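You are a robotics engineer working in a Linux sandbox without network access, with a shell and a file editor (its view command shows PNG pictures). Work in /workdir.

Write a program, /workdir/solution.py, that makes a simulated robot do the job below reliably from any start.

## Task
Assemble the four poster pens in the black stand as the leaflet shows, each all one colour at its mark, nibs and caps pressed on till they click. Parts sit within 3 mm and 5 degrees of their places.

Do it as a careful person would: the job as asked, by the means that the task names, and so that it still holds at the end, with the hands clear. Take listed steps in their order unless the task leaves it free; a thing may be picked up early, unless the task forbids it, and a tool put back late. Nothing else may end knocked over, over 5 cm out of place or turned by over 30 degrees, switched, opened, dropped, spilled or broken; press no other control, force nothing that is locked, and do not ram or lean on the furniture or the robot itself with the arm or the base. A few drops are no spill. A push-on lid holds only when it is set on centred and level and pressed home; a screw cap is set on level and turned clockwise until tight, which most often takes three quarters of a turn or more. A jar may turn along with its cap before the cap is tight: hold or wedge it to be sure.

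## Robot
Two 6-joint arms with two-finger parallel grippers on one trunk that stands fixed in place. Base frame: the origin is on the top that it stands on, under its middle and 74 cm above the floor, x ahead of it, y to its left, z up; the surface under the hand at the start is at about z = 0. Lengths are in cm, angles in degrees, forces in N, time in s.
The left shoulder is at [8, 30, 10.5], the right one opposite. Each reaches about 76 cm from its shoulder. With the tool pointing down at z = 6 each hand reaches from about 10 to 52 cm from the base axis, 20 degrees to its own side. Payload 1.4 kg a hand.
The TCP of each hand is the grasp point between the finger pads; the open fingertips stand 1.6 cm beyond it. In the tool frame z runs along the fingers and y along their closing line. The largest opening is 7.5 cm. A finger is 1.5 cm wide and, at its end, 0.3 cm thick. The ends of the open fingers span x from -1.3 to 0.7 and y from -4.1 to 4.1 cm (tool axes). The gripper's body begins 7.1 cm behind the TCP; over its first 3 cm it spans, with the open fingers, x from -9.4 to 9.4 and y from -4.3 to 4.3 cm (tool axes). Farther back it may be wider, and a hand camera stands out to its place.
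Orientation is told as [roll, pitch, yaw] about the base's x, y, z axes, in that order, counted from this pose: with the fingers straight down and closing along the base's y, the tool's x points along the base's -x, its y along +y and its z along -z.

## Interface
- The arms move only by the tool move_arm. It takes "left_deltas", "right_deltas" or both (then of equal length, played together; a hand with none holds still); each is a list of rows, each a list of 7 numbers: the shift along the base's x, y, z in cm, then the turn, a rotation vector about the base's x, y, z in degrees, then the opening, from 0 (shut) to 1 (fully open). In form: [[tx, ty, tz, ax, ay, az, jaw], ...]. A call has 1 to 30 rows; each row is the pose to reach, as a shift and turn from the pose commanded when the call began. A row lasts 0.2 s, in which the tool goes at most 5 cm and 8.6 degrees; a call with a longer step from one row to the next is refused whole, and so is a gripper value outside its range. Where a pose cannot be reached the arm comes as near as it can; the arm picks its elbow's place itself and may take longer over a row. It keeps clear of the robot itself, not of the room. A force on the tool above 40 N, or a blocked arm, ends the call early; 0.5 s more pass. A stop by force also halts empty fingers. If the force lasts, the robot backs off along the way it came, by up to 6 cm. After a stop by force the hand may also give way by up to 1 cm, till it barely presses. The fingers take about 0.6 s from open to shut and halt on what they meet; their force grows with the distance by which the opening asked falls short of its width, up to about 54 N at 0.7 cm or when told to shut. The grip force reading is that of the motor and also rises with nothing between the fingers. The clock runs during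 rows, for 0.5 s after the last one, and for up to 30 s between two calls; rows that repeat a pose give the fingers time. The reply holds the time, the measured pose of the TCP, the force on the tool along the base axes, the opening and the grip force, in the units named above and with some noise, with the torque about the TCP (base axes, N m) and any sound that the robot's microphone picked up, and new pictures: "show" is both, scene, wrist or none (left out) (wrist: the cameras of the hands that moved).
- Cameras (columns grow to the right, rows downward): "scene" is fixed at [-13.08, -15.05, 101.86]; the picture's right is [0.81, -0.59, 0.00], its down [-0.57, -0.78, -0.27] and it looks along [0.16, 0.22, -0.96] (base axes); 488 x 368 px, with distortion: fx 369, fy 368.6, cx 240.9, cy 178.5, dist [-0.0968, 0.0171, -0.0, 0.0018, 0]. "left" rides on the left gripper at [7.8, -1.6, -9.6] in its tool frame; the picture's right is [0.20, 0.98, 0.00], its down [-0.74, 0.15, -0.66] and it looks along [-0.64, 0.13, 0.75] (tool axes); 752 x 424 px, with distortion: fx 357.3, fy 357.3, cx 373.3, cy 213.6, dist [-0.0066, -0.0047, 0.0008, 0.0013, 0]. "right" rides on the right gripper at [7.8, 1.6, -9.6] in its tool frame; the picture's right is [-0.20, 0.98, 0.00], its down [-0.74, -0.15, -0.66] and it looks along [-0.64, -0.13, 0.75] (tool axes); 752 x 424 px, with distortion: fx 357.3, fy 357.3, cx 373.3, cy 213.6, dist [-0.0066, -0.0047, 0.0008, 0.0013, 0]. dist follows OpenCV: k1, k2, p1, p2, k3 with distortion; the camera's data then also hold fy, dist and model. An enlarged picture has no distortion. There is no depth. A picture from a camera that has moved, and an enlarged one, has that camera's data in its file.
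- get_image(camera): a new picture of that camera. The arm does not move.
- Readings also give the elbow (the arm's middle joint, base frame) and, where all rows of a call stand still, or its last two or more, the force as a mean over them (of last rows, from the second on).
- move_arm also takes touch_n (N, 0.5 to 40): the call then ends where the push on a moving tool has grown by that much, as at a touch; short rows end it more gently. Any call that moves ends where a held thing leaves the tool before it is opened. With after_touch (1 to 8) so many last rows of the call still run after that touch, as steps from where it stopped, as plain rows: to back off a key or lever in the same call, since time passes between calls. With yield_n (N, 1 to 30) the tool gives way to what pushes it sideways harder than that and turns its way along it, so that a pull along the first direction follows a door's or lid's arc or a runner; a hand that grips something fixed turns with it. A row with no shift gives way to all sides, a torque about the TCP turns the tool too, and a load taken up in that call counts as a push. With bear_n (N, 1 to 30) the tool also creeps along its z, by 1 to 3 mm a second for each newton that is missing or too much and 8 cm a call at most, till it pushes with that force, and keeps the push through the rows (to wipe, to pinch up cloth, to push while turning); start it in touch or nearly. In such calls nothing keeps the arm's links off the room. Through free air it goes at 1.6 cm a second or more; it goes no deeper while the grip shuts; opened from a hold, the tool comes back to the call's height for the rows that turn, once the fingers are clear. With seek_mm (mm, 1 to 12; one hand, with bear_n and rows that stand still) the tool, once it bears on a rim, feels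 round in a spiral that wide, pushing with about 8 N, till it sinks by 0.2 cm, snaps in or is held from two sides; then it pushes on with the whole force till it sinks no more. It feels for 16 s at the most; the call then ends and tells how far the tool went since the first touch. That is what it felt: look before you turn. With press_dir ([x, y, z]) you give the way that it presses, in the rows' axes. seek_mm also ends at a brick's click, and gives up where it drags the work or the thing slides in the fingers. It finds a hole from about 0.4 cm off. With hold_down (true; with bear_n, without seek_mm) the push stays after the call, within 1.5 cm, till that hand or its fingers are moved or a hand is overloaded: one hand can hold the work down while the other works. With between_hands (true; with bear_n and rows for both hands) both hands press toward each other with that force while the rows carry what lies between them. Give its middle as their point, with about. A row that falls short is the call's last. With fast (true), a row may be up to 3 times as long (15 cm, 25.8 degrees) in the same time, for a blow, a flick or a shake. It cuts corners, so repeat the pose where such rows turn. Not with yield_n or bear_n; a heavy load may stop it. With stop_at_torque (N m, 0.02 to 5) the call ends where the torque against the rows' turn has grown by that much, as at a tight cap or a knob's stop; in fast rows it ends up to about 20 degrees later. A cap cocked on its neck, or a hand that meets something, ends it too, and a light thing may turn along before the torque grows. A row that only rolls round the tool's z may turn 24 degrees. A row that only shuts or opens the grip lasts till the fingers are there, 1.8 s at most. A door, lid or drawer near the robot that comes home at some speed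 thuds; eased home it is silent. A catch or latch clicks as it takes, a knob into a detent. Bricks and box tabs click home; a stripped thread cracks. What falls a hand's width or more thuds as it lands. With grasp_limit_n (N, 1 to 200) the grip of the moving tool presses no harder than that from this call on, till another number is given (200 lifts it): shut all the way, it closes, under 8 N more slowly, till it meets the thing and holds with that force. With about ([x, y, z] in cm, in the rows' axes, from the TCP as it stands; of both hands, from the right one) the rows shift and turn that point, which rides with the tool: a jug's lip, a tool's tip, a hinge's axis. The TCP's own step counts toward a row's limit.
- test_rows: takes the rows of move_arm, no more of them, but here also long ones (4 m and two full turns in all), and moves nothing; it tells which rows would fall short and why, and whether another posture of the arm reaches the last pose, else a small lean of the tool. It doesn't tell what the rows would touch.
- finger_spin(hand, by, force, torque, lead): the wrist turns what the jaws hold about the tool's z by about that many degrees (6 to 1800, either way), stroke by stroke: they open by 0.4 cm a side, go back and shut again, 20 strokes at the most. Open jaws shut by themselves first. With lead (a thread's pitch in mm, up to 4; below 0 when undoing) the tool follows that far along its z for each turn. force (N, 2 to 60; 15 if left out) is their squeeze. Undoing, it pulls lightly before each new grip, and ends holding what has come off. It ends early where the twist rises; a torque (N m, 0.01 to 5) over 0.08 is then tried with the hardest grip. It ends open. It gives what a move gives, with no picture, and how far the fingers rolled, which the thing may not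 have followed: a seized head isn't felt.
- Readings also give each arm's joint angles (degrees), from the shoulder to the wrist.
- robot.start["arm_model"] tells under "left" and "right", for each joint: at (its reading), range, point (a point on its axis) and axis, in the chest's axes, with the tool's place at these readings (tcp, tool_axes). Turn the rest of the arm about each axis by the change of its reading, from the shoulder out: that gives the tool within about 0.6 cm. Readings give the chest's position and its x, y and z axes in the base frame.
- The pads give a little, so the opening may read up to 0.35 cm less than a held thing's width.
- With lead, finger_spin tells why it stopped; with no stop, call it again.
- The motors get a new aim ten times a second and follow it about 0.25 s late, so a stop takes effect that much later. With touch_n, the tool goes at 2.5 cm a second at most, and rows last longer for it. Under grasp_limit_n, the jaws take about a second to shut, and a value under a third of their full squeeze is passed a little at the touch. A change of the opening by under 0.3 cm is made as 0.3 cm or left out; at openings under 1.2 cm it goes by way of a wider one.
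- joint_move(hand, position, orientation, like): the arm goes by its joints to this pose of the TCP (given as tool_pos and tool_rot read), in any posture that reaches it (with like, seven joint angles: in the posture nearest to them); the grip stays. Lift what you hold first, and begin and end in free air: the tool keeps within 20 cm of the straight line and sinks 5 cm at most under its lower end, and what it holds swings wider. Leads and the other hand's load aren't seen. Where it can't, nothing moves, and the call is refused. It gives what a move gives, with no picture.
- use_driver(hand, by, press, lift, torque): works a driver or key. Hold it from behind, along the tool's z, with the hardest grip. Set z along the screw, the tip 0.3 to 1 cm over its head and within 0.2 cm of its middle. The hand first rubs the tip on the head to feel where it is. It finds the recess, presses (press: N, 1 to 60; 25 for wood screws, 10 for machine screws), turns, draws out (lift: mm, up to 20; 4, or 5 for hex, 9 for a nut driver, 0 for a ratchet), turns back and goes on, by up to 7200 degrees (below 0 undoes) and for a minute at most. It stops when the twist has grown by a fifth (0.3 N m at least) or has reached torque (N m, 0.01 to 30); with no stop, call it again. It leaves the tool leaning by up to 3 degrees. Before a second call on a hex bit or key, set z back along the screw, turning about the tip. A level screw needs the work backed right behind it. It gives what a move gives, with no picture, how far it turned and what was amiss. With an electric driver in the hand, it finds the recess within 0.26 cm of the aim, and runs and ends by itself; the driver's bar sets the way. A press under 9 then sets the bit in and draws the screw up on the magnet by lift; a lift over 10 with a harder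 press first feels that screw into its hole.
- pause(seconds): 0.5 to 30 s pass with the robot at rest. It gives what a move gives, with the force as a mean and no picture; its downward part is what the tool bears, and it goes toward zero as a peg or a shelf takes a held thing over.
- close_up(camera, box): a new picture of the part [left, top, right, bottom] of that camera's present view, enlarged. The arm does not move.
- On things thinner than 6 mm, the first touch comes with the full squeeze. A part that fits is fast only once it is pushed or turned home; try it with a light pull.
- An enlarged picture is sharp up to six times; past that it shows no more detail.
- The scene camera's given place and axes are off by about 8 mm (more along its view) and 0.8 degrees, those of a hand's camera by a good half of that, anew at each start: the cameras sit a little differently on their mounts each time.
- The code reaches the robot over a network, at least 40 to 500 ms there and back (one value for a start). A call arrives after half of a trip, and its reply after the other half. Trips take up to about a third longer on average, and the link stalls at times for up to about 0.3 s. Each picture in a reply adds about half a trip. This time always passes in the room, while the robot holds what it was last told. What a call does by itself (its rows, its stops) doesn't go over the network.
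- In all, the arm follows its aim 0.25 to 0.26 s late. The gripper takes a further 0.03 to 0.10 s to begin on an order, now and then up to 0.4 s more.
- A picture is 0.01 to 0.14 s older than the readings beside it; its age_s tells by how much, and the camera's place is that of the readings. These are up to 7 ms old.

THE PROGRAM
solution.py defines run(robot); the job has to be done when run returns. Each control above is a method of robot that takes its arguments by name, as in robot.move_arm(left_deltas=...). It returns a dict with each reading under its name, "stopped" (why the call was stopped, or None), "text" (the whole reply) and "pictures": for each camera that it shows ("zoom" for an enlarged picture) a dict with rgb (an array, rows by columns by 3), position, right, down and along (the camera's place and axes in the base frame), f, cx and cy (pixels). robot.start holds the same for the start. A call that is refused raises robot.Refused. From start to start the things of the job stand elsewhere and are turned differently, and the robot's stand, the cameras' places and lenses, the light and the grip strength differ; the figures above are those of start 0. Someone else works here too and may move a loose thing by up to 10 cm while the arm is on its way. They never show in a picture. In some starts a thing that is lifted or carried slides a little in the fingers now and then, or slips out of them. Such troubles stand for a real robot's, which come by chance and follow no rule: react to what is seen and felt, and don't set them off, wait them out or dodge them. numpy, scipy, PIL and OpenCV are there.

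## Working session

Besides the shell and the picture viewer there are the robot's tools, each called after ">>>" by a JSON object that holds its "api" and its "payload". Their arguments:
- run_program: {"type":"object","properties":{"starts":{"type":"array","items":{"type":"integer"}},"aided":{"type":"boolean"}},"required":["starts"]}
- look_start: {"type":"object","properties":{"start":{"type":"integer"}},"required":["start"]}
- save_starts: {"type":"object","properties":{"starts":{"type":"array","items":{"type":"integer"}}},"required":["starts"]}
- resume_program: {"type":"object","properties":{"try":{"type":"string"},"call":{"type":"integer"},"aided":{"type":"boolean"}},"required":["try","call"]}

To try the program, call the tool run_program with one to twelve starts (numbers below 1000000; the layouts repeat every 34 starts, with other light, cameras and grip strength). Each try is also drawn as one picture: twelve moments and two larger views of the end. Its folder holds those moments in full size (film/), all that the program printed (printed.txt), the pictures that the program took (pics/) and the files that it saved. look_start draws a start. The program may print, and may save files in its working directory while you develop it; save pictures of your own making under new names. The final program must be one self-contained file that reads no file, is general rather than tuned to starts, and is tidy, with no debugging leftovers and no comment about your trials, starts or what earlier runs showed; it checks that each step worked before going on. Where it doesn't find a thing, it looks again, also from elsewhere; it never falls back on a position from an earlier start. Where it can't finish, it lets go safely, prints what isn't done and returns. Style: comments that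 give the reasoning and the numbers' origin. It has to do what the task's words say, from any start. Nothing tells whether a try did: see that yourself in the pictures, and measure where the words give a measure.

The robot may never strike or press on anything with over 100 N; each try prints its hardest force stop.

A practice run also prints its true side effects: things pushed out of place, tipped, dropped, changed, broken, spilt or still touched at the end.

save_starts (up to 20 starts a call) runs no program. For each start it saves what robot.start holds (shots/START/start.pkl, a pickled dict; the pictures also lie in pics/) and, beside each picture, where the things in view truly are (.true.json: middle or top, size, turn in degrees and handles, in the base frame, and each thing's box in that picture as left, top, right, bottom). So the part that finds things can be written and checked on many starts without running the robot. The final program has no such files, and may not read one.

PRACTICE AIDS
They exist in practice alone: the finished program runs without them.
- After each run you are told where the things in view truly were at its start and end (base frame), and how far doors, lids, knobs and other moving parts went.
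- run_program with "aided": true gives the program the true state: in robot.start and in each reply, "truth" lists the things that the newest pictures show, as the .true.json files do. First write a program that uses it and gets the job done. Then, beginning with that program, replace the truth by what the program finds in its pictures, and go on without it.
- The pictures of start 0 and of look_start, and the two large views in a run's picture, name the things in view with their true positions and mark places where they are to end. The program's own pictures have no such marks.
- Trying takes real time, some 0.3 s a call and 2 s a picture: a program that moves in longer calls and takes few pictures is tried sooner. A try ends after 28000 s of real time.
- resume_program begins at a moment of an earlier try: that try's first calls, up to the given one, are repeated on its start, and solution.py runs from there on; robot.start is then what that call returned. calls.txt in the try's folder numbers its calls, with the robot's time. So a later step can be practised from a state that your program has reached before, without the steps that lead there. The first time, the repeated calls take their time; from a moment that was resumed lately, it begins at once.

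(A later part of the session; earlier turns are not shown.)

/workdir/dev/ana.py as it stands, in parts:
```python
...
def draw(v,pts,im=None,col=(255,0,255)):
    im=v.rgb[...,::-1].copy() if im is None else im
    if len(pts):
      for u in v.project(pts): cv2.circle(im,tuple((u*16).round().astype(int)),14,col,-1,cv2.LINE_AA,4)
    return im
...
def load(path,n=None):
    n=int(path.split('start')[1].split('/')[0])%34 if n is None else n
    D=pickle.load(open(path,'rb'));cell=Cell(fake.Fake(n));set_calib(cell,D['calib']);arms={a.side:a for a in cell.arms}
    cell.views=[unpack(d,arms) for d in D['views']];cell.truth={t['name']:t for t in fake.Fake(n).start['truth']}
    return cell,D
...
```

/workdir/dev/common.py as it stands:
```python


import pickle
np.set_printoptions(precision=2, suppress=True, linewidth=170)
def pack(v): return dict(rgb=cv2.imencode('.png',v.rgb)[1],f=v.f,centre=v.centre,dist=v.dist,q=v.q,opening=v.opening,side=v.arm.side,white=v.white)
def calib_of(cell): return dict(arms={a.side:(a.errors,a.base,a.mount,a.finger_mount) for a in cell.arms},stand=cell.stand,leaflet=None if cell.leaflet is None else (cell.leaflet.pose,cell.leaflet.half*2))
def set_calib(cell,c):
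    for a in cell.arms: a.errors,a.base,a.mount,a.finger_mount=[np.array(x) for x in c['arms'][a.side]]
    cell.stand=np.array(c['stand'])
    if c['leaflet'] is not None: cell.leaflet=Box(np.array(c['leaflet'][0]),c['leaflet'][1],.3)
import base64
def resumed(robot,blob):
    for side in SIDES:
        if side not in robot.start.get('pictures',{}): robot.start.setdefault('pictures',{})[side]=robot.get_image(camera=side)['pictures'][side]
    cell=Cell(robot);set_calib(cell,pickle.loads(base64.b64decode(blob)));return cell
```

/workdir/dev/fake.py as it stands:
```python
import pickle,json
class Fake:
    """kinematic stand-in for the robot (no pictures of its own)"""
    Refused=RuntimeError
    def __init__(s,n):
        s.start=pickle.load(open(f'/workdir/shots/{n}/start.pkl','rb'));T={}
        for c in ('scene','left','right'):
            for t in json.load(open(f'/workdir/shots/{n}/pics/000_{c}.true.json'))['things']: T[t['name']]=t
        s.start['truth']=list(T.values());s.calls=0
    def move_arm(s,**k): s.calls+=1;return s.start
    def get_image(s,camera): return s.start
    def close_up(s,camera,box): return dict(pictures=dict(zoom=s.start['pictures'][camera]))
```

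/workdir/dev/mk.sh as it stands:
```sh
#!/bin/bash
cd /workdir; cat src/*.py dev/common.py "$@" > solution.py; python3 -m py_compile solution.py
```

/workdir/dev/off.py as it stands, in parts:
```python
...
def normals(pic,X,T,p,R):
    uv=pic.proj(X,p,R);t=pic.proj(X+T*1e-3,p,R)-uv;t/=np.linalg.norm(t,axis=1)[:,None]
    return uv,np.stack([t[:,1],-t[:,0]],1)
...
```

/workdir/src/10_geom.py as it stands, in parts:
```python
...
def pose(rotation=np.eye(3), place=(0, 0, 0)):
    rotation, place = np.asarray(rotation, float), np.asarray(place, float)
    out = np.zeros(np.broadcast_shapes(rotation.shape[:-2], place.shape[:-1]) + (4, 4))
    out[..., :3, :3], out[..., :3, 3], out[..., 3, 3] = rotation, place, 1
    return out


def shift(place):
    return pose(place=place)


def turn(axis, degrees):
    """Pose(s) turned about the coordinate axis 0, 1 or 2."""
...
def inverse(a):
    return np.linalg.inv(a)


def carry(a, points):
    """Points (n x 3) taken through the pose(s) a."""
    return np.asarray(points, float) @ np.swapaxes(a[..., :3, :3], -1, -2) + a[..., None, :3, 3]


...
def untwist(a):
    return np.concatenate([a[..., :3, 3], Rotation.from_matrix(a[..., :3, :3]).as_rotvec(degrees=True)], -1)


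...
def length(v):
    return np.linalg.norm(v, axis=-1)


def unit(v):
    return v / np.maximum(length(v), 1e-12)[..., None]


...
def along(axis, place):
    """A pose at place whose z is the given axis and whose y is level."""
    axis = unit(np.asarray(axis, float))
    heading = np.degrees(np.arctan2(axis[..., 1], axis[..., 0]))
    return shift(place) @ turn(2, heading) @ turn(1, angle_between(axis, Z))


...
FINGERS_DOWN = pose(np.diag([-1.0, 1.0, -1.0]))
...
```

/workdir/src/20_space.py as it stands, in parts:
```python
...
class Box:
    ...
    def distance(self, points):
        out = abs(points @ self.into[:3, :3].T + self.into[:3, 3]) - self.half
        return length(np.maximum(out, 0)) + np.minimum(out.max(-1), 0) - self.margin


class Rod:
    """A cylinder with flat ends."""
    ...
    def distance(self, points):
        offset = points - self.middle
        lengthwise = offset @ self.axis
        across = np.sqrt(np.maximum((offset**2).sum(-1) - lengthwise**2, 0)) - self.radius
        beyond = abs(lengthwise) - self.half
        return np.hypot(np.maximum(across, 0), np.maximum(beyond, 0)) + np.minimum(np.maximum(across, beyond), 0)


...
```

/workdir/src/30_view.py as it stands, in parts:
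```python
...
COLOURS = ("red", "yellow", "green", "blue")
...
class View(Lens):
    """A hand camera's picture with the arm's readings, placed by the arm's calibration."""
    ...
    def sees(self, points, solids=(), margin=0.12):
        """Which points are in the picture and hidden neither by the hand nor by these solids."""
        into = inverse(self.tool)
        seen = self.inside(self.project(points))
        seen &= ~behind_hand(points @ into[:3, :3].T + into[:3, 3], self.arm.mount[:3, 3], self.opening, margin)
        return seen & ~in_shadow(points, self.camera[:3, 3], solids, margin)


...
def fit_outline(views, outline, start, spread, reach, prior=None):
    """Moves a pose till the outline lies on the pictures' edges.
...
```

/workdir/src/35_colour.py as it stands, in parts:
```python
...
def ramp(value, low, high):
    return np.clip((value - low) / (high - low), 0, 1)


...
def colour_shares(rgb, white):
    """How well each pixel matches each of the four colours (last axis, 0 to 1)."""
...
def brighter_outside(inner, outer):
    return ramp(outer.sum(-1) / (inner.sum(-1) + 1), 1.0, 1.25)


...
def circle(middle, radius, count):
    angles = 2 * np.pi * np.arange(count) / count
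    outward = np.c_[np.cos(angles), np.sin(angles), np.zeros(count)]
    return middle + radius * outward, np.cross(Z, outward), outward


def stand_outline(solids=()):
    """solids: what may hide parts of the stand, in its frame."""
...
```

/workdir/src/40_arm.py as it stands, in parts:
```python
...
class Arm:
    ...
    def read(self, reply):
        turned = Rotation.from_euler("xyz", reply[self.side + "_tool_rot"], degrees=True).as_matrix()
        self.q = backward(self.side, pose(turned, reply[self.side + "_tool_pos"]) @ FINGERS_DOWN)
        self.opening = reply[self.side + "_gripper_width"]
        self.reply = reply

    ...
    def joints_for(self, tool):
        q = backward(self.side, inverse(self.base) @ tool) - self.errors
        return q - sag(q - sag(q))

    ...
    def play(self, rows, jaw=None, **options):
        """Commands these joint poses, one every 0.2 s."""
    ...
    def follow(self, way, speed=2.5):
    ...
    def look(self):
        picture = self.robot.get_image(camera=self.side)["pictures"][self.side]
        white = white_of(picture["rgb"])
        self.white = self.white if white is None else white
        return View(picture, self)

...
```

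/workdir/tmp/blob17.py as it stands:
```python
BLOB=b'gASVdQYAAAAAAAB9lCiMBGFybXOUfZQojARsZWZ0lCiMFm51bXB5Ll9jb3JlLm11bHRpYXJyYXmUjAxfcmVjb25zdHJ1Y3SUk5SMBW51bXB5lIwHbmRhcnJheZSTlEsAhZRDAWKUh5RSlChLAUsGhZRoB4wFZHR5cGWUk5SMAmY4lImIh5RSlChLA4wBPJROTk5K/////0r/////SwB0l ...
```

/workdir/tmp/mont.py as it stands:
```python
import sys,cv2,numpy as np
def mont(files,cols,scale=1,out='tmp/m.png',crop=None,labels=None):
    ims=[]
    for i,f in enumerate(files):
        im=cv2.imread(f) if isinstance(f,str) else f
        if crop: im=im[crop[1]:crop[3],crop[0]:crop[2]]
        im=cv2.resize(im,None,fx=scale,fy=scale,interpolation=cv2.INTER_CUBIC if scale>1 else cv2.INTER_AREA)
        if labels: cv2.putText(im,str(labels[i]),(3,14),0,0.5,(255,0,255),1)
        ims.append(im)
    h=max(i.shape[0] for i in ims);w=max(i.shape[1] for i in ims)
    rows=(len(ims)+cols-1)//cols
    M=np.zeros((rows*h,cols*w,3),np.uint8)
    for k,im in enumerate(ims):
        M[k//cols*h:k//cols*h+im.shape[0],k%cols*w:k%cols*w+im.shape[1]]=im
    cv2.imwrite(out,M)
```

View /workdir/tmp/m1.png

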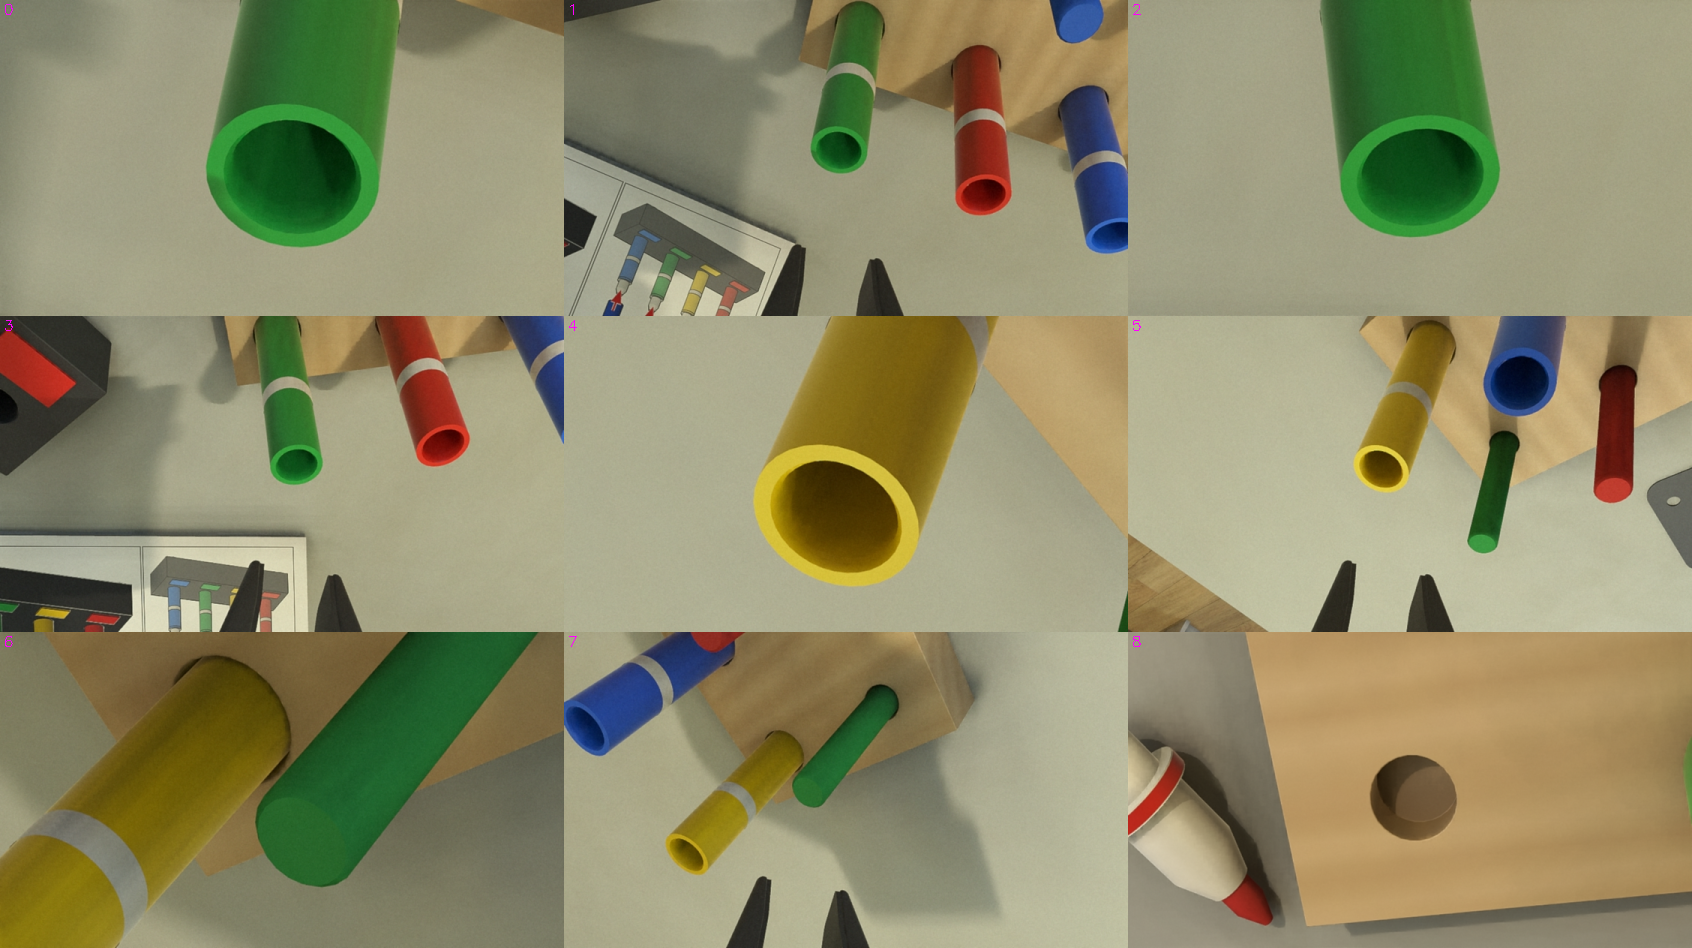

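>>> {"api": "resume_program", "payload": {"try": "012_start17", "call": 159}}

```text
start 17: the program ran to its end; ended at 467 s after 66 calls; force stops 0; side effects: none; picture: runs/013_start17/film.png
truly, at the start (base frame, cm): iron pen stand middle [15.5, 12.7, 1.9], turned -150.0 degrees; red pen barrel middle [21.6, 33.0, 5.2], turned -90.0 degrees; red ink core middle [16.4, 38.0, 4.6], turned -90.0 degrees; yellow pen barrel middle [21.6, 43.0, 5.2], turned -90.0 degrees; yellow ink core middle [16.4, 28.0, 4.6], turned -90.0 degrees; green pen barrel middle [21.6, 28.0, 5.2], turned -90.0 degrees; blue pen barrel middle [21.6, 38.0, 5.2], turned -90.0 degrees; blue ink core middle [16.4, 33.0, 4.6], turned -90.0 degrees; red pen nib middle [12.3, -19.6, 0.7], turned -138.0 degrees; red pen cap middle [21.6, -4.0, 3.4], turned -90.0 degrees; yellow pen nib middle [16.4, -9.0, 2.7], turned -90.0 degrees; yellow pen cap middle [21.6, -14.0, 3.4], turned -90.0 degrees; green pen nib middle [16.4, -4.0, 2.7], turned -90.0 degrees; green pen cap middle [21.6, -19.0, 3.4], turned -90.0 degrees; blue pen nib middle [16.4, -14.0, 2.7], turned -90.0 degrees; blue pen cap middle [21.6, -9.0, 3.4], turned -90.0 degrees
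truly, at the end (base frame, cm): iron pen stand middle [15.5, 12.7, 1.9], turned -150.0 degrees; red pen barrel middle [21.6, 33.0, 5.2], turned -90.0 degrees; red ink core middle [16.4, 38.0, 4.6], turned -90.0 degrees; yellow pen barrel middle [21.6, 43.0, 5.2], turned -90.0 degrees; yellow ink core middle [16.4, 28.0, 4.6], turned -90.0 degrees; green pen barrel middle [21.6, 28.0, 5.2], turned -90.0 degrees; green ink core middle [16.4, 43.0, 4.6], turned -90.0 degrees; blue pen barrel middle [21.6, 38.0, 5.2], turned -90.0 degrees; blue ink core middle [16.4, 33.0, 4.6], turned -90.0 degrees; red pen nib middle [12.3, -19.6, 0.7], turned -138.0 degrees; red pen cap middle [21.6, -4.0, 3.4], turned -90.0 degrees; yellow pen nib middle [16.4, -9.0, 2.7], turned -90.0 degrees; green pen nib middle [16.4, -4.0, 2.7], turned -90.0 degrees; blue pen nib middle [16.4, -14.0, 2.7], turned -90.0 degrees; blue pen cap middle [21.6, -9.0, 3.4], turned -90.0 degrees; nib rack middle [19.0, -11.5, 1.0], turned -90.0 degrees
pause 6, zero 10
[[ 0.08  0.08  0.08  0.1   0.1   0.1   0.1   0.1   0.12  0.12  0.12  0.12  0.12  0.12  0.12  0.12]
 [ 0.13  0.13  0.15  0.14  0.14  0.14  0.14  0.14  0.14  0.14  0.14  0.14  0.14  0.14  0.14  0.14]
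 [-0.02 -0.02 -0.02 -0.02 -0.02 -0.02 -0.02 -0.02  0.01  0.01  0.01  0.01  0.01  0.01  0.01  0.01]
 [-0.01 -0.01 -0.03 -0.03 -0.03 -0.03 -0.03 -0.03 -0.05 -0.05 -0.05 -0.05 -0.05 -0.05 -0.05 -0.05]
 [ 0.01  0.01  0.   -0.01 -0.01 -0.01 -0.01 -0.01 -0.02 -0.02 -0.02 -0.02 -0.02 -0.02 -0.02 -0.02]
 [ 0.02  0.02  0.02  0.01  0.01  0.01  0.01  0.01 -0.01 -0.01 -0.01 -0.01 -0.01 -0.01 -0.01 -0.01]]
J1
[[ 0.13  0.13 -0.03 -0.05 -0.05 -0.04 -0.04 -0.09 -0.09 -0.22 -0.25 -0.25 -0.39 -0.39 -0.4  -0.55]
 [ 0.14  0.14  0.14  0.17  0.17  0.24  0.18  0.19  0.19  0.18  0.18  0.18  0.29  0.29  0.2   0.22]
 [ 0.04  0.04  0.04  0.05  0.05 -0.08  0.06  0.06  0.06  0.02  0.    0.   -0.1  -0.1   0.02  0.14]
 [-0.07 -0.07 -0.07 -0.12 -0.12  0.03 -0.04 -0.05 -0.05  0.2   0.23  0.23  0.32  0.32  0.18  0.06]
 [-0.03 -0.03  0.15  0.15  0.15  0.14  0.14  0.08  0.08  0.22  0.3   0.3   0.35  0.35  0.26  0.4 ]
 [-0.02 -0.02  0.18  0.19  0.19  0.2   0.19  0.23  0.23  0.2   0.29  0.29  0.25  0.25  0.25  0.29]]
J4
[[-0.65 -0.63 -0.64 -0.63 -0.64 -0.46 -0.4  -0.37 -0.46 -0.64 -0.58 -0.49 -0.63 -0.55 -0.56 -0.62]
 [ 0.23  0.24  0.41  0.4   0.4   0.4   0.42  0.48  0.41  0.37  0.34  0.39  0.43  0.42  0.42  0.41]
 [ 0.1   0.09 -0.04 -0.06 -0.06 -0.06 -0.08 -0.14 -0.04 -0.06 -0.   -0.04 -0.05 -0.07 -0.09 -0.24]
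 [ 0.08  0.08  0.15  0.17  0.17 -0.05 -0.05 -0.05 -0.18 -0.4  -0.43 -0.45 -0.48 -0.45 -0.43 -0.37]
 [ 0.47  0.45  0.38  0.37  0.38  0.11  0.07  0.05  0.12  0.4   0.26  0.26  0.3   0.24  0.25  0.3 ]
 [ 0.37  0.35  0.29  0.28  0.29  0.29  0.25  0.22  0.29  0.32  0.28  0.28  0.32  0.25  0.26  0.3 ]]
J2
[[-0.65 -0.65 -0.65 -0.65 -0.52 -0.52 -0.59 -0.54 -0.57 -0.56 -0.57 -0.57 -0.56 -0.55 -0.57 -0.58]
 [ 0.44  0.44  0.37  0.42  0.32  0.32  0.22  0.2  -0.01 -0.18 -0.17 -0.18 -0.26 -0.22 -0.5  -0.52]
 [-0.27 -0.27 -0.15 -0.27 -0.19 -0.19 -0.18 -0.18 -0.14 -0.12 -0.13 -0.15 -0.08 -0.19 -0.17 -0.13]
 [-0.87 -0.87 -1.02 -0.85 -0.94 -0.94 -0.96 -0.93 -1.16 -1.11 -1.11 -1.09 -1.17 -1.   -1.13 -1.15]
 [ 0.35  0.35  0.37  0.36  0.21  0.21  0.2   0.17  0.22  0.22  0.23  0.23  0.23  0.29  0.26  0.27]
 [ 0.28  0.28  0.28  0.29  0.33  0.33  0.3   0.26  0.26  0.24  0.25  0.25  0.23  0.31  0.22  0.22]]
```

```bash
cd /workdir && cat > dev/e6.py <<'E'
def run(robot):
    cell=resumed(robot,BLOB);L,a=cell.arms;a.command=a.q.copy();a.look();out=[]
    a.follow([a.q,a.joints_for(shift([16,4,17])@turn(2,75)@turn(1,-8)@FINGERS_DOWN)])
    for k in range(24):
        a.play([a.command+([.07,0,0,0,0,0] if k<12 else [0,0,0,-.12,0,0])]*2)
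        r=robot.get_image(camera='right');p=r['pictures']['right'];v=View(p,a)
        out.append((pack(v),{k:x for k,x in a.reply.items() if k.startswith('right')},{k:x for k,x in r.items() if k.startswith('right')},{k:x for k,x in p.items() if k!='rgb'},a.command))
    pickle.dump(dict(calib=calib_of(cell),views=[o[0] for o in out],rest=[o[1:] for o in out]),open('creep.pkl','wb'))
E
dev/mk.sh tmp/blob17.py dev/e6.py
```

```text
(no output)
```

>>> {"api": "resume_program", "payload": {"try": "012_start17", "call": 159}}

```text
start 17: the program ran to its end; ended at 428 s after 52 calls; force stops 0; side effects: none; picture: runs/014_start17/film.png
truly, at the start (base frame, cm): iron pen stand middle [15.5, 12.7, 1.9], turned -150.0 degrees; red pen barrel middle [21.6, 33.0, 5.2], turned -90.0 degrees; red ink core middle [16.4, 38.0, 4.6], turned -90.0 degrees; yellow pen barrel middle [21.6, 43.0, 5.2], turned -90.0 degrees; yellow ink core middle [16.4, 28.0, 4.6], turned -90.0 degrees; green pen barrel middle [21.6, 28.0, 5.2], turned -90.0 degrees; blue pen barrel middle [21.6, 38.0, 5.2], turned -90.0 degrees; blue ink core middle [16.4, 33.0, 4.6], turned -90.0 degrees; red pen nib middle [12.3, -19.6, 0.7], turned -138.0 degrees; red pen cap middle [21.6, -4.0, 3.4], turned -90.0 degrees; yellow pen nib middle [16.4, -9.0, 2.7], turned -90.0 degrees; yellow pen cap middle [21.6, -14.0, 3.4], turned -90.0 degrees; green pen nib middle [16.4, -4.0, 2.7], turned -90.0 degrees; green pen cap middle [21.6, -19.0, 3.4], turned -90.0 degrees; blue pen nib middle [16.4, -14.0, 2.7], turned -90.0 degrees; blue pen cap middle [21.6, -9.0, 3.4], turned -90.0 degrees
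truly, at the end (base frame, cm): iron pen stand middle [15.5, 12.7, 1.9], turned -150.0 degrees; red pen barrel middle [21.6, 33.0, 5.2], turned -90.0 degrees; red ink core middle [16.4, 38.0, 4.6], turned -90.0 degrees; yellow pen barrel middle [21.6, 43.0, 5.2], turned -90.0 degrees; yellow ink core middle [16.4, 28.0, 4.6], turned -90.0 degrees; green pen barrel middle [21.6, 28.0, 5.2], turned -90.0 degrees; blue pen barrel middle [21.6, 38.0, 5.2], turned -90.0 degrees; blue ink core middle [16.4, 33.0, 4.6], turned -90.0 degrees; red pen nib middle [12.3, -19.6, 0.7], turned -138.0 degrees; yellow pen nib middle [16.4, -9.0, 2.7], turned -90.0 degrees; green pen nib middle [16.4, -4.0, 2.7], turned -90.0 degrees; green pen cap middle [21.6, -19.0, 3.4], turned -90.0 degrees; nib rack middle [19.0, -11.5, 1.0], turned -90.0 degrees; pen set leaflet middle [42.3, 6.0, 13.3], turned -102.0 degrees; barrel rack middle [19.0, 35.5, 1.2], turned -90.0 degrees
```

```bash
cd /workdir && cat > tmp/t9.py <<'E'
exec(open('dev/ana.py').read())
c,D=load('runs/014_start17/creep.pkl');a=c.arms[1]
print(D['rest'][0][1],D['rest'][0][2])
rows=[]
for v,(r,r2,p,cmd) in zip(c.views,D['rest']):
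    f=fit_outline([v],stand_outline(),c.stand,[2]*3+[6]*3,0.4)
    j=np.array(r['right_joint angles']);qj=np.array([j[0],j[1],j[3],j[4],j[5]-90,-j[6]])
    cam=pose(np.array([p['right'],p['down'],p['along']]).T,p['position'])
    mid=carry(c.stand,[[0,0,3.8]])
    def see(C): return carry(inverse(C),mid)[0]*10
    rows.append(np.r_[v.q,j[[0,1,3,4,5,6]],carry(inverse(v.camera)@f.pose,[[0,0,3.8]])[0]*10,see(v.camera),see(cam)])
print(f.found,f.count,v.q,j)
rows=np.array(rows);rows-=rows[0]
for r in rows: print(' | '.join(' '.join('%5.2f'%x for x in r[a:b]) for a,b in ((0,6),(6,12),(12,15),(15,18),(18,21))))
E
python3 tmp/t9.py
```

```text
{} {'position': array([11.96, -4.5 , 25.36]), 'right': array([-0.92,  0.38, -0.  ]), 'down': array([0.25, 0.61, 0.75]), 'along': array([ 0.29,  0.69, -0.66]), 'f': 357.3, 'cx': 373.3, 'cy': 213.6, 'fy': 357.3, 'dist': array([-0.01, -0.  ,  0.  ,  0.  ,  0.  ]), 'model': 'radial', 'age_s': 0.028}
0.9142857142857143 245 [76.1  22.55 66.56 82.59 -1.24  3.86] [76.1 22.5  0.  66.7 82.5 91.2 -3.8]
 0.00  0.00  0.00  0.00  0.00  0.00 |  0.00  0.00  0.00  0.00  0.00  0.00 |  0.00  0.00  0.00 |  0.00  0.00  0.00 |  0.00  0.00  0.00
 0.01 -0.00  0.01 -0.00  0.01  0.09 |  0.00  0.00  0.00  0.00  0.00  0.00 |  0.01  0.03  0.00 | -0.15  0.04  0.04 | -0.02  0.03 -0.01
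 0.02  0.02 -0.02  0.00  0.01  0.07 |  0.00  0.00  0.00  0.00  0.00  0.00 | -0.00  0.07 -0.05 | -0.28  0.01  0.00 | -0.16  0.08 -0.02
 0.08  0.02 -0.03  0.01 -0.01 -0.08 |  0.10  0.00  0.00  0.00  0.00  0.10 |  0.02  0.07 -0.08 | -0.54  0.05  0.02 | -0.46  0.06 -0.00
 0.08  0.01  0.01 -0.02 -0.01 -0.08 |  0.10  0.00  0.00  0.00  0.00  0.10 |  0.02  0.10 -0.04 | -0.53  0.12 -0.05 | -0.45  0.08  0.02
-0.01  0.07  0.34 -0.10  0.08  0.01 |  0.00  0.00  0.40 -0.10 -0.10  0.10 |  0.30  2.58 -0.27 | -0.04  2.53 -0.53 |  0.67  2.47 -0.27
 0.16  0.01  0.40 -0.11 -0.03 -0.06 |  0.10  0.00  0.40 -0.10 -0.10  0.10 |  0.19  2.59 -0.30 | -0.68  2.74 -0.23 | -0.89  2.42 -0.19
 0.18 -0.10  0.53 -0.23 -0.01  0.02 |  0.20 -0.10  0.40 -0.10 -0.10  0.00 |  0.02  2.67 -0.24 | -0.98  2.47 -0.14 | -1.20  2.32 -0.12
 0.15  0.10  0.06  0.14 -0.01  0.05 |  0.10  0.00  0.20  0.10 -0.10 -0.10 | -0.04  1.98  0.30 | -0.81  2.01  0.31 | -1.23  1.96  0.57
 0.35  0.01  0.18  0.01 -0.02 -0.05 |  0.30  0.00  0.20  0.10 -0.10  0.00 | -1.24  2.13  0.51 | -2.28  1.95  0.39 | -2.56  1.90  0.74
 0.35  0.01  0.18  0.01 -0.02 -0.05 |  0.30  0.00  0.20  0.10 -0.10  0.00 | -1.28  2.13  0.50 | -2.28  1.95  0.39 | -2.56  1.90  0.74
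 0.37  0.00  0.19  0.00 -0.01  0.03 |  0.30  0.00  0.20  0.10 -0.10  0.00 | -1.32  2.10  0.50 | -2.52  2.02  0.46 | -2.56  1.89  0.72
 0.35  0.04  0.14  0.01  0.01  0.15 |  0.30  0.00  0.20  0.10 -0.10 -0.20 | -1.47  2.13  0.49 | -2.53  1.94  0.37 | -2.50  1.97  0.45
 0.39  0.24 -0.26  0.12  0.02  0.20 |  0.40  0.10 -0.20  0.10 -0.10 -0.20 | -2.49  0.67  0.12 | -3.21  0.71 -0.08 | -3.69  0.52  0.10
 0.53  0.17 -0.24  0.07  0.02  0.17 |  0.50  0.20 -0.30  0.10 -0.10 -0.10 | -3.43  0.19  0.00 | -4.29  0.34  0.14 | -4.56 -0.20 -0.02
 0.53  0.20 -0.28  0.08  0.02  0.17 |  0.50  0.20 -0.30  0.10 -0.10 -0.10 | -3.46  0.16  0.01 | -4.33  0.28  0.07 | -4.59 -0.19 -0.01
 0.64  0.24 -0.35 -0.20 -0.07  0.06 |  0.60  0.20 -0.30 -0.20  0.00 -0.10 | -3.69 -1.44 -1.26 | -4.99 -1.34 -1.18 | -5.42 -1.64 -1.07
 0.62  0.22 -0.35 -0.18 -0.06  0.17 |  0.60  0.10 -0.30 -0.20  0.00 -0.10 | -3.87 -1.38 -1.24 | -5.01 -1.35 -1.04 | -5.14 -1.70 -1.06
 0.63  0.24 -0.35 -0.20 -0.06  0.17 |  0.60  0.20 -0.30 -0.20  0.00 -0.10 | -3.92 -1.39 -1.25 | -5.05 -1.34 -1.17 | -5.05 -1.73 -1.09
 0.69  0.37 -0.55 -0.24 -0.06  0.11 |  0.60  0.40 -0.60 -0.20  0.00 -0.10 | -4.55 -2.51 -1.87 | -5.70 -2.10 -1.87 | -5.43 -2.83 -1.67
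 0.61  0.17 -0.06 -0.82 -0.04  0.08 |  0.60  0.10  0.00 -0.80 -0.10 -0.10 | -5.05 -2.83 -3.17 | -5.41 -2.74 -3.28 | -5.76 -3.48 -3.22
 0.64  0.07  0.08 -0.96 -0.03  0.15 |  0.60  0.00  0.10 -0.90 -0.10 -0.10 | -5.07 -2.83 -3.19 | -5.84 -2.96 -3.32 | -5.95 -3.54 -3.18
 0.62  0.15 -0.08 -0.88 -0.02  0.17 |  0.60  0.10  0.00 -0.90 -0.10 -0.10 | -5.21 -3.28 -3.36 | -5.75 -3.29 -3.39 | -5.92 -4.00 -3.34
 0.63  0.17 -0.12 -0.87 -0.02  0.17 |  0.60  0.10  0.00 -0.90 -0.10 -0.10 | -5.23 -3.33 -3.35 | -5.79 -3.34 -3.46 | -5.93 -4.02 -3.32
```

```bash
cd /workdir && cat > src/50_parts.py <<'E'

# ------------------------------------------------------------------------------------------------
# The pens' parts are turned shapes. A part's frame lies at the end that goes down, z along its axis.
# ------------------------------------------------------------------------------------------------

AIR, TINTED, WHITE, MOUTH = range(4)


class Shape:
    """profile: radius, height and the look of the surface from there on, from the bottom to the top."""

    def __init__(self, name, profile, rods):
        self.name, self.rods = name, rods
        self.r, self.z, looks = np.array(profile, float).T
        self.looks, self.length, self.radius = looks[:-1].astype(int), self.z[-1], self.r.max()
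        self.slopes = unit(np.c_[np.diff(self.r), np.diff(self.z)])
        self.normals = self.slopes[:, ::-1] * [1, -1]

    def cast(self, eye, rays):
        """How far these unit rays go till they hit the shape (inf if they miss), and what they hit."""
        (nr, nz), r0, z0 = self.normals.T, self.r[:-1], self.z[:-1]
        # On a cone, nr * radius = level - nz * z; squared, that is a quadratic in the distance.
        level, climb = nr * r0 + nz * (z0 - eye[2]), -nz * rays[:, 2:]
        a = nr**2 * (rays[:, :2] ** 2).sum(1, keepdims=True) - climb**2
        b = nr**2 * (rays[:, :2] @ eye[:2])[:, None] - level * climb
        root = b**2 - a * (nr**2 * (eye[:2] @ eye[:2]) - level**2)
        far = (-b + np.array([-1, 1])[:, None, None] * np.sqrt(np.maximum(root, 0))) / np.where(abs(a) < 1e-12, 1e-12, a)
        hits = eye + far[..., None] * rays[:, None]
        dr, dz = length(hits[..., :2]) - r0, hits[..., 2] - z0
        run = dr * self.slopes[:, 0] + dz * self.slopes[:, 1]
        on = (abs(dr * nr + dz * nz) < 1e-4) & (run >= 0) & (run <= np.hypot(np.diff(self.r), np.diff(self.z)))
        far = np.where(on, far, np.inf).min(0)
        return far.min(1), np.where(np.isfinite(far.min(1)), self.looks[far.argmin(1)], AIR)

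    def edges(self, eye):
        """Outline and colour borders as seen from eye: points, tangents, outward directions, inner look."""
        heading, away = np.arctan2(eye[1], eye[0]), np.hypot(*eye[:2]) + 1e-9
        pieces = []
        for k, (nr, nz) in enumerate(self.normals):
            count = int(abs(self.z[k + 1] - self.z[k]) * (9 if self.length < 5 else 5))
            cosine = (nr * self.r[k] + nz * (self.z[k] - eye[2])) / (nr * away) if count else 1
            for side in (-1, 1) if abs(cosine) < 1 else ():
                angle, share = heading + side * np.arccos(cosine), (np.arange(count)[:, None] + 0.5) / count
                radial = np.array([np.cos(angle), np.sin(angle), 0])
                a, b = (self.r[j] * radial + self.z[j] * Z for j in (k, k + 1))
                pieces.append((a + share * (b - a), np.tile(unit(b - a), (count, 1)),
                               np.tile(nr * radial + nz * Z, (count, 1)), np.full(count, self.looks[k])))
        for k in range(1, len(self.looks)):
            points, tangents, radial = circle(self.z[k] * Z, self.r[k], int(8 + 44 * self.r[k]))
            below, above = (nr * radial + nz * Z for nr, nz in self.normals[k - 1:k + 1])
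            faces = [((eye - points) * normal).sum(1) > 0 for normal in (below, above)]
            (dr, dz), (next_dr, next_dz) = self.slopes[k - 1:k + 1]
            looks = self.looks[k - 1:k + 1]
            rim = (faces[0] != faces[1]) & (dr * next_dz - dz * next_dr > 0)
            pieces.append((points[rim], tangents[rim], (below + above)[rim], np.where(faces[0], *looks)[rim]))
            if looks[0] != looks[1]:
                inner = MOUTH if MOUTH in looks else TINTED
                onward = ((dr + next_dr) * radial + (dz + next_dz) * Z) * (1 if looks[0] == inner else -1)
                both = faces[0] & faces[1]
                pieces.append((points[both], tangents[both], onward[both], np.full(both.sum(), inner)))
        points, tangents, outward, looks = map(np.concatenate, zip(*pieces))
        free = self.cast(eye, unit(points + 0.004 * unit(outward) - eye))[0] > length(points - eye) - 0.15
        return points[free], tangents[free], outward[free], looks[free]


# Measured in enlarged pictures. The rods (radius, from, to) stand in for the shape as an obstacle.
BARREL = Shape("barrel", [(0, 0, TINTED), (0.82, 0, TINTED), (0.9, 0.1, TINTED), (0.9, 5.7, WHITE), (0.9, 6.3, TINTED),
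                          (0.9, 9.2, TINTED), (0.68, 9.2, MOUTH), (0, 9.2, AIR)], [(0.9, 0, 9.2)])
CORE = Shape("core", [(0, 0, TINTED), (0.54, 0, TINTED), (0.6, 0.1, TINTED), (0.6, 7.8, TINTED), (0.54, 7.9, TINTED),
                      (0, 7.9, AIR)], [(0.6, 0, 7.9)])
NIB = Shape("nib", [(0, 0, WHITE), (0.55, 0, WHITE), (0.63, 0.1, WHITE), (0.63, 0.8, WHITE), (0.9, 0.8, TINTED),
                    (0.9, 1.1, WHITE), (0.68, 1.1, WHITE), (0.68, 2.4, WHITE), (0.39, 3.1, WHITE), (0.33, 3.1, TINTED),
                    (0.29, 3.55, TINTED), (0.09, 4.1, TINTED), (0, 4.1, AIR)],
            [(0.67, 0, 2.6), (0.9, 0.8, 1.1), (0.4, 2.6, 4.1)])
CAP = Shape("cap", [(0, 0, MOUTH), (0.74, 0, TINTED), (1.0, 0, TINTED), (1.0, 3.75, TINTED), (0.9, 4.0, TINTED),
                    (0, 4.0, AIR)], [(1.0, 0, 4.0)])
SHAPES = (BARREL, CORE, NIB, CAP)


class Part:
    def __init__(self, shape, colour):
        self.shape, self.colour, self.name = shape, colour, COLOURS[colour] + " " + shape.name
        self.pose = None  # not known, or in a hand

    def solids(self):
        if self.pose is None:
            return []
        return [Rod(*carry(self.pose, [low * Z, high * Z]), radius) for radius, low, high in self.shape.rods]

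    def outline(self, solids=()):
        """For fit_outline; solids are what may hide the part."""

        def outline(view, at):
            points, tangents, outward, looks = self.shape.edges(carry(inverse(at), view.camera[None, :3, 3])[0])
            seen = view.sees(carry(at, points), solids, 0.06)
            looks = looks[seen, None]

            def suits(inner, outer):
                own, beyond = (colour_shares(side, view.white)[..., self.colour] for side in (inner, outer))
                pale = ramp(inner.min(-1) / (inner.max(-1) + 1), 0.45, 0.65) * ramp(inner.max(-1), 45, 75)
                return np.select([looks == TINTED, looks == WHITE], [own * (1 - 0.5 * beyond), pale],
                                 beyond * brighter_outside(inner, outer))

            return points[seen], tangents[seen], outward[seen], suits

        return outline
E
cat > tmp/t10.py <<'E'
exec(open('dev/ana.py').read())
c,D=load('runs/012_start17/parts.pkl');off=np.array([.8,.35,0]);ims=[]
J=[(0,BARREL,2,[21.6,28,.6]),(1,BARREL,2,[21.6,28,.6]),(1,BARREL,0,[21.6,33,.6]),(4,BARREL,1,[21.6,43,.6]),(5,BARREL,1,[21.6,43,.6]),(5,CORE,2,[16.4,43,.6]),(6,CORE,2,[16.4,43,.6]),(7,CORE,2,[16.4,43,.6])]
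rack=[Box(shift([19.8,35.8,1.2]),(9.5,19,2.4))]
for k,sh,col,p in J:
    v=c.views[k];P=Part(sh,col);t=time.time();f=fit_outline([v],P.outline(rack),shift(p+off),[.5,.5,.5,2,2,.01],0.6)
    print(k,P.name,untwist(f.pose),f.found.round(2),f.count,np.sqrt(np.diag(f.covariance)),round(time.time()-t,2));ims.append(draw(v,carry(f.pose,P.outline(rack)(v,f.pose)[0])))
v=c.views[8];P=Part(NIB,0);at=along([np.cos(np.radians(-138)),np.sin(np.radians(-138)),0],[0,0,0])
best=None
for yaw in range(0,360,20):
    ax=np.array([np.cos(np.radians(yaw)),np.sin(np.radians(yaw)),-.16]);f=fit_outline([v],P.outline(),along(ax,np.array([12.3,-19.6,.7])+off-2.05*unit(ax)),[.5,.5,.5,20,5,.01],0.7)
    if best is None or f.found>best.found: best=f;y=yaw
f=best;print(y,f.found,f.pose[:3,2],carry(f.pose,[2.05*Z]));ims.append(draw(v,carry(f.pose,P.outline()(v,f.pose)[0])))
mont(ims,3,.75,'tmp/m1.png')
E
python3 tmp/t10.py
```

```text
0 green barrel [22.49 28.51  0.71  0.47 -1.45 -0.  ] 0.57 93 [0.11 0.04 0.06 0.26 0.47 0.01] 0.11
1 green barrel [22.5  28.48  0.65  0.3  -1.2  -0.  ] 0.67 180 [0.04 0.04 0.07 0.26 0.4  0.01] 0.1
1 red barrel [22.49 33.57  0.67  0.85 -1.16 -0.  ] 0.77 180 [0.04 0.03 0.07 0.25 0.38 0.01] 0.08
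4 yellow barrel [22.17 43.7   0.8   1.64  0.75 -0.  ] 0.53 109 [0.05 0.05 0.04 0.22 0.24 0.01] 0.11
5 yellow barrel [22.17 43.73  0.76  1.55  0.64 -0.  ] 0.78 181 [0.03 0.04 0.06 0.37 0.23 0.01] 0.1
5 green core [16.72 43.81  0.2  -0.26 -0.59 -0.  ] 1.0 72 [0.16 0.15 0.15 1.22 1.31 0.01] 0.04
6 green core [17.26 44.    0.34  0.87  0.49 -0.  ] 1.0 61 [0.12 0.05 0.05 0.51 1.17 0.01] 0.07
7 green core [17.26 44.    0.32  0.82  0.59  0.  ] 0.97 73 [0.16 0.07 0.12 0.63 1.53 0.01] 0.06
340 0.7264150943396226 [ 0.51 -0.85 -0.16] [[ 13.19 -19.26   0.97]]
```

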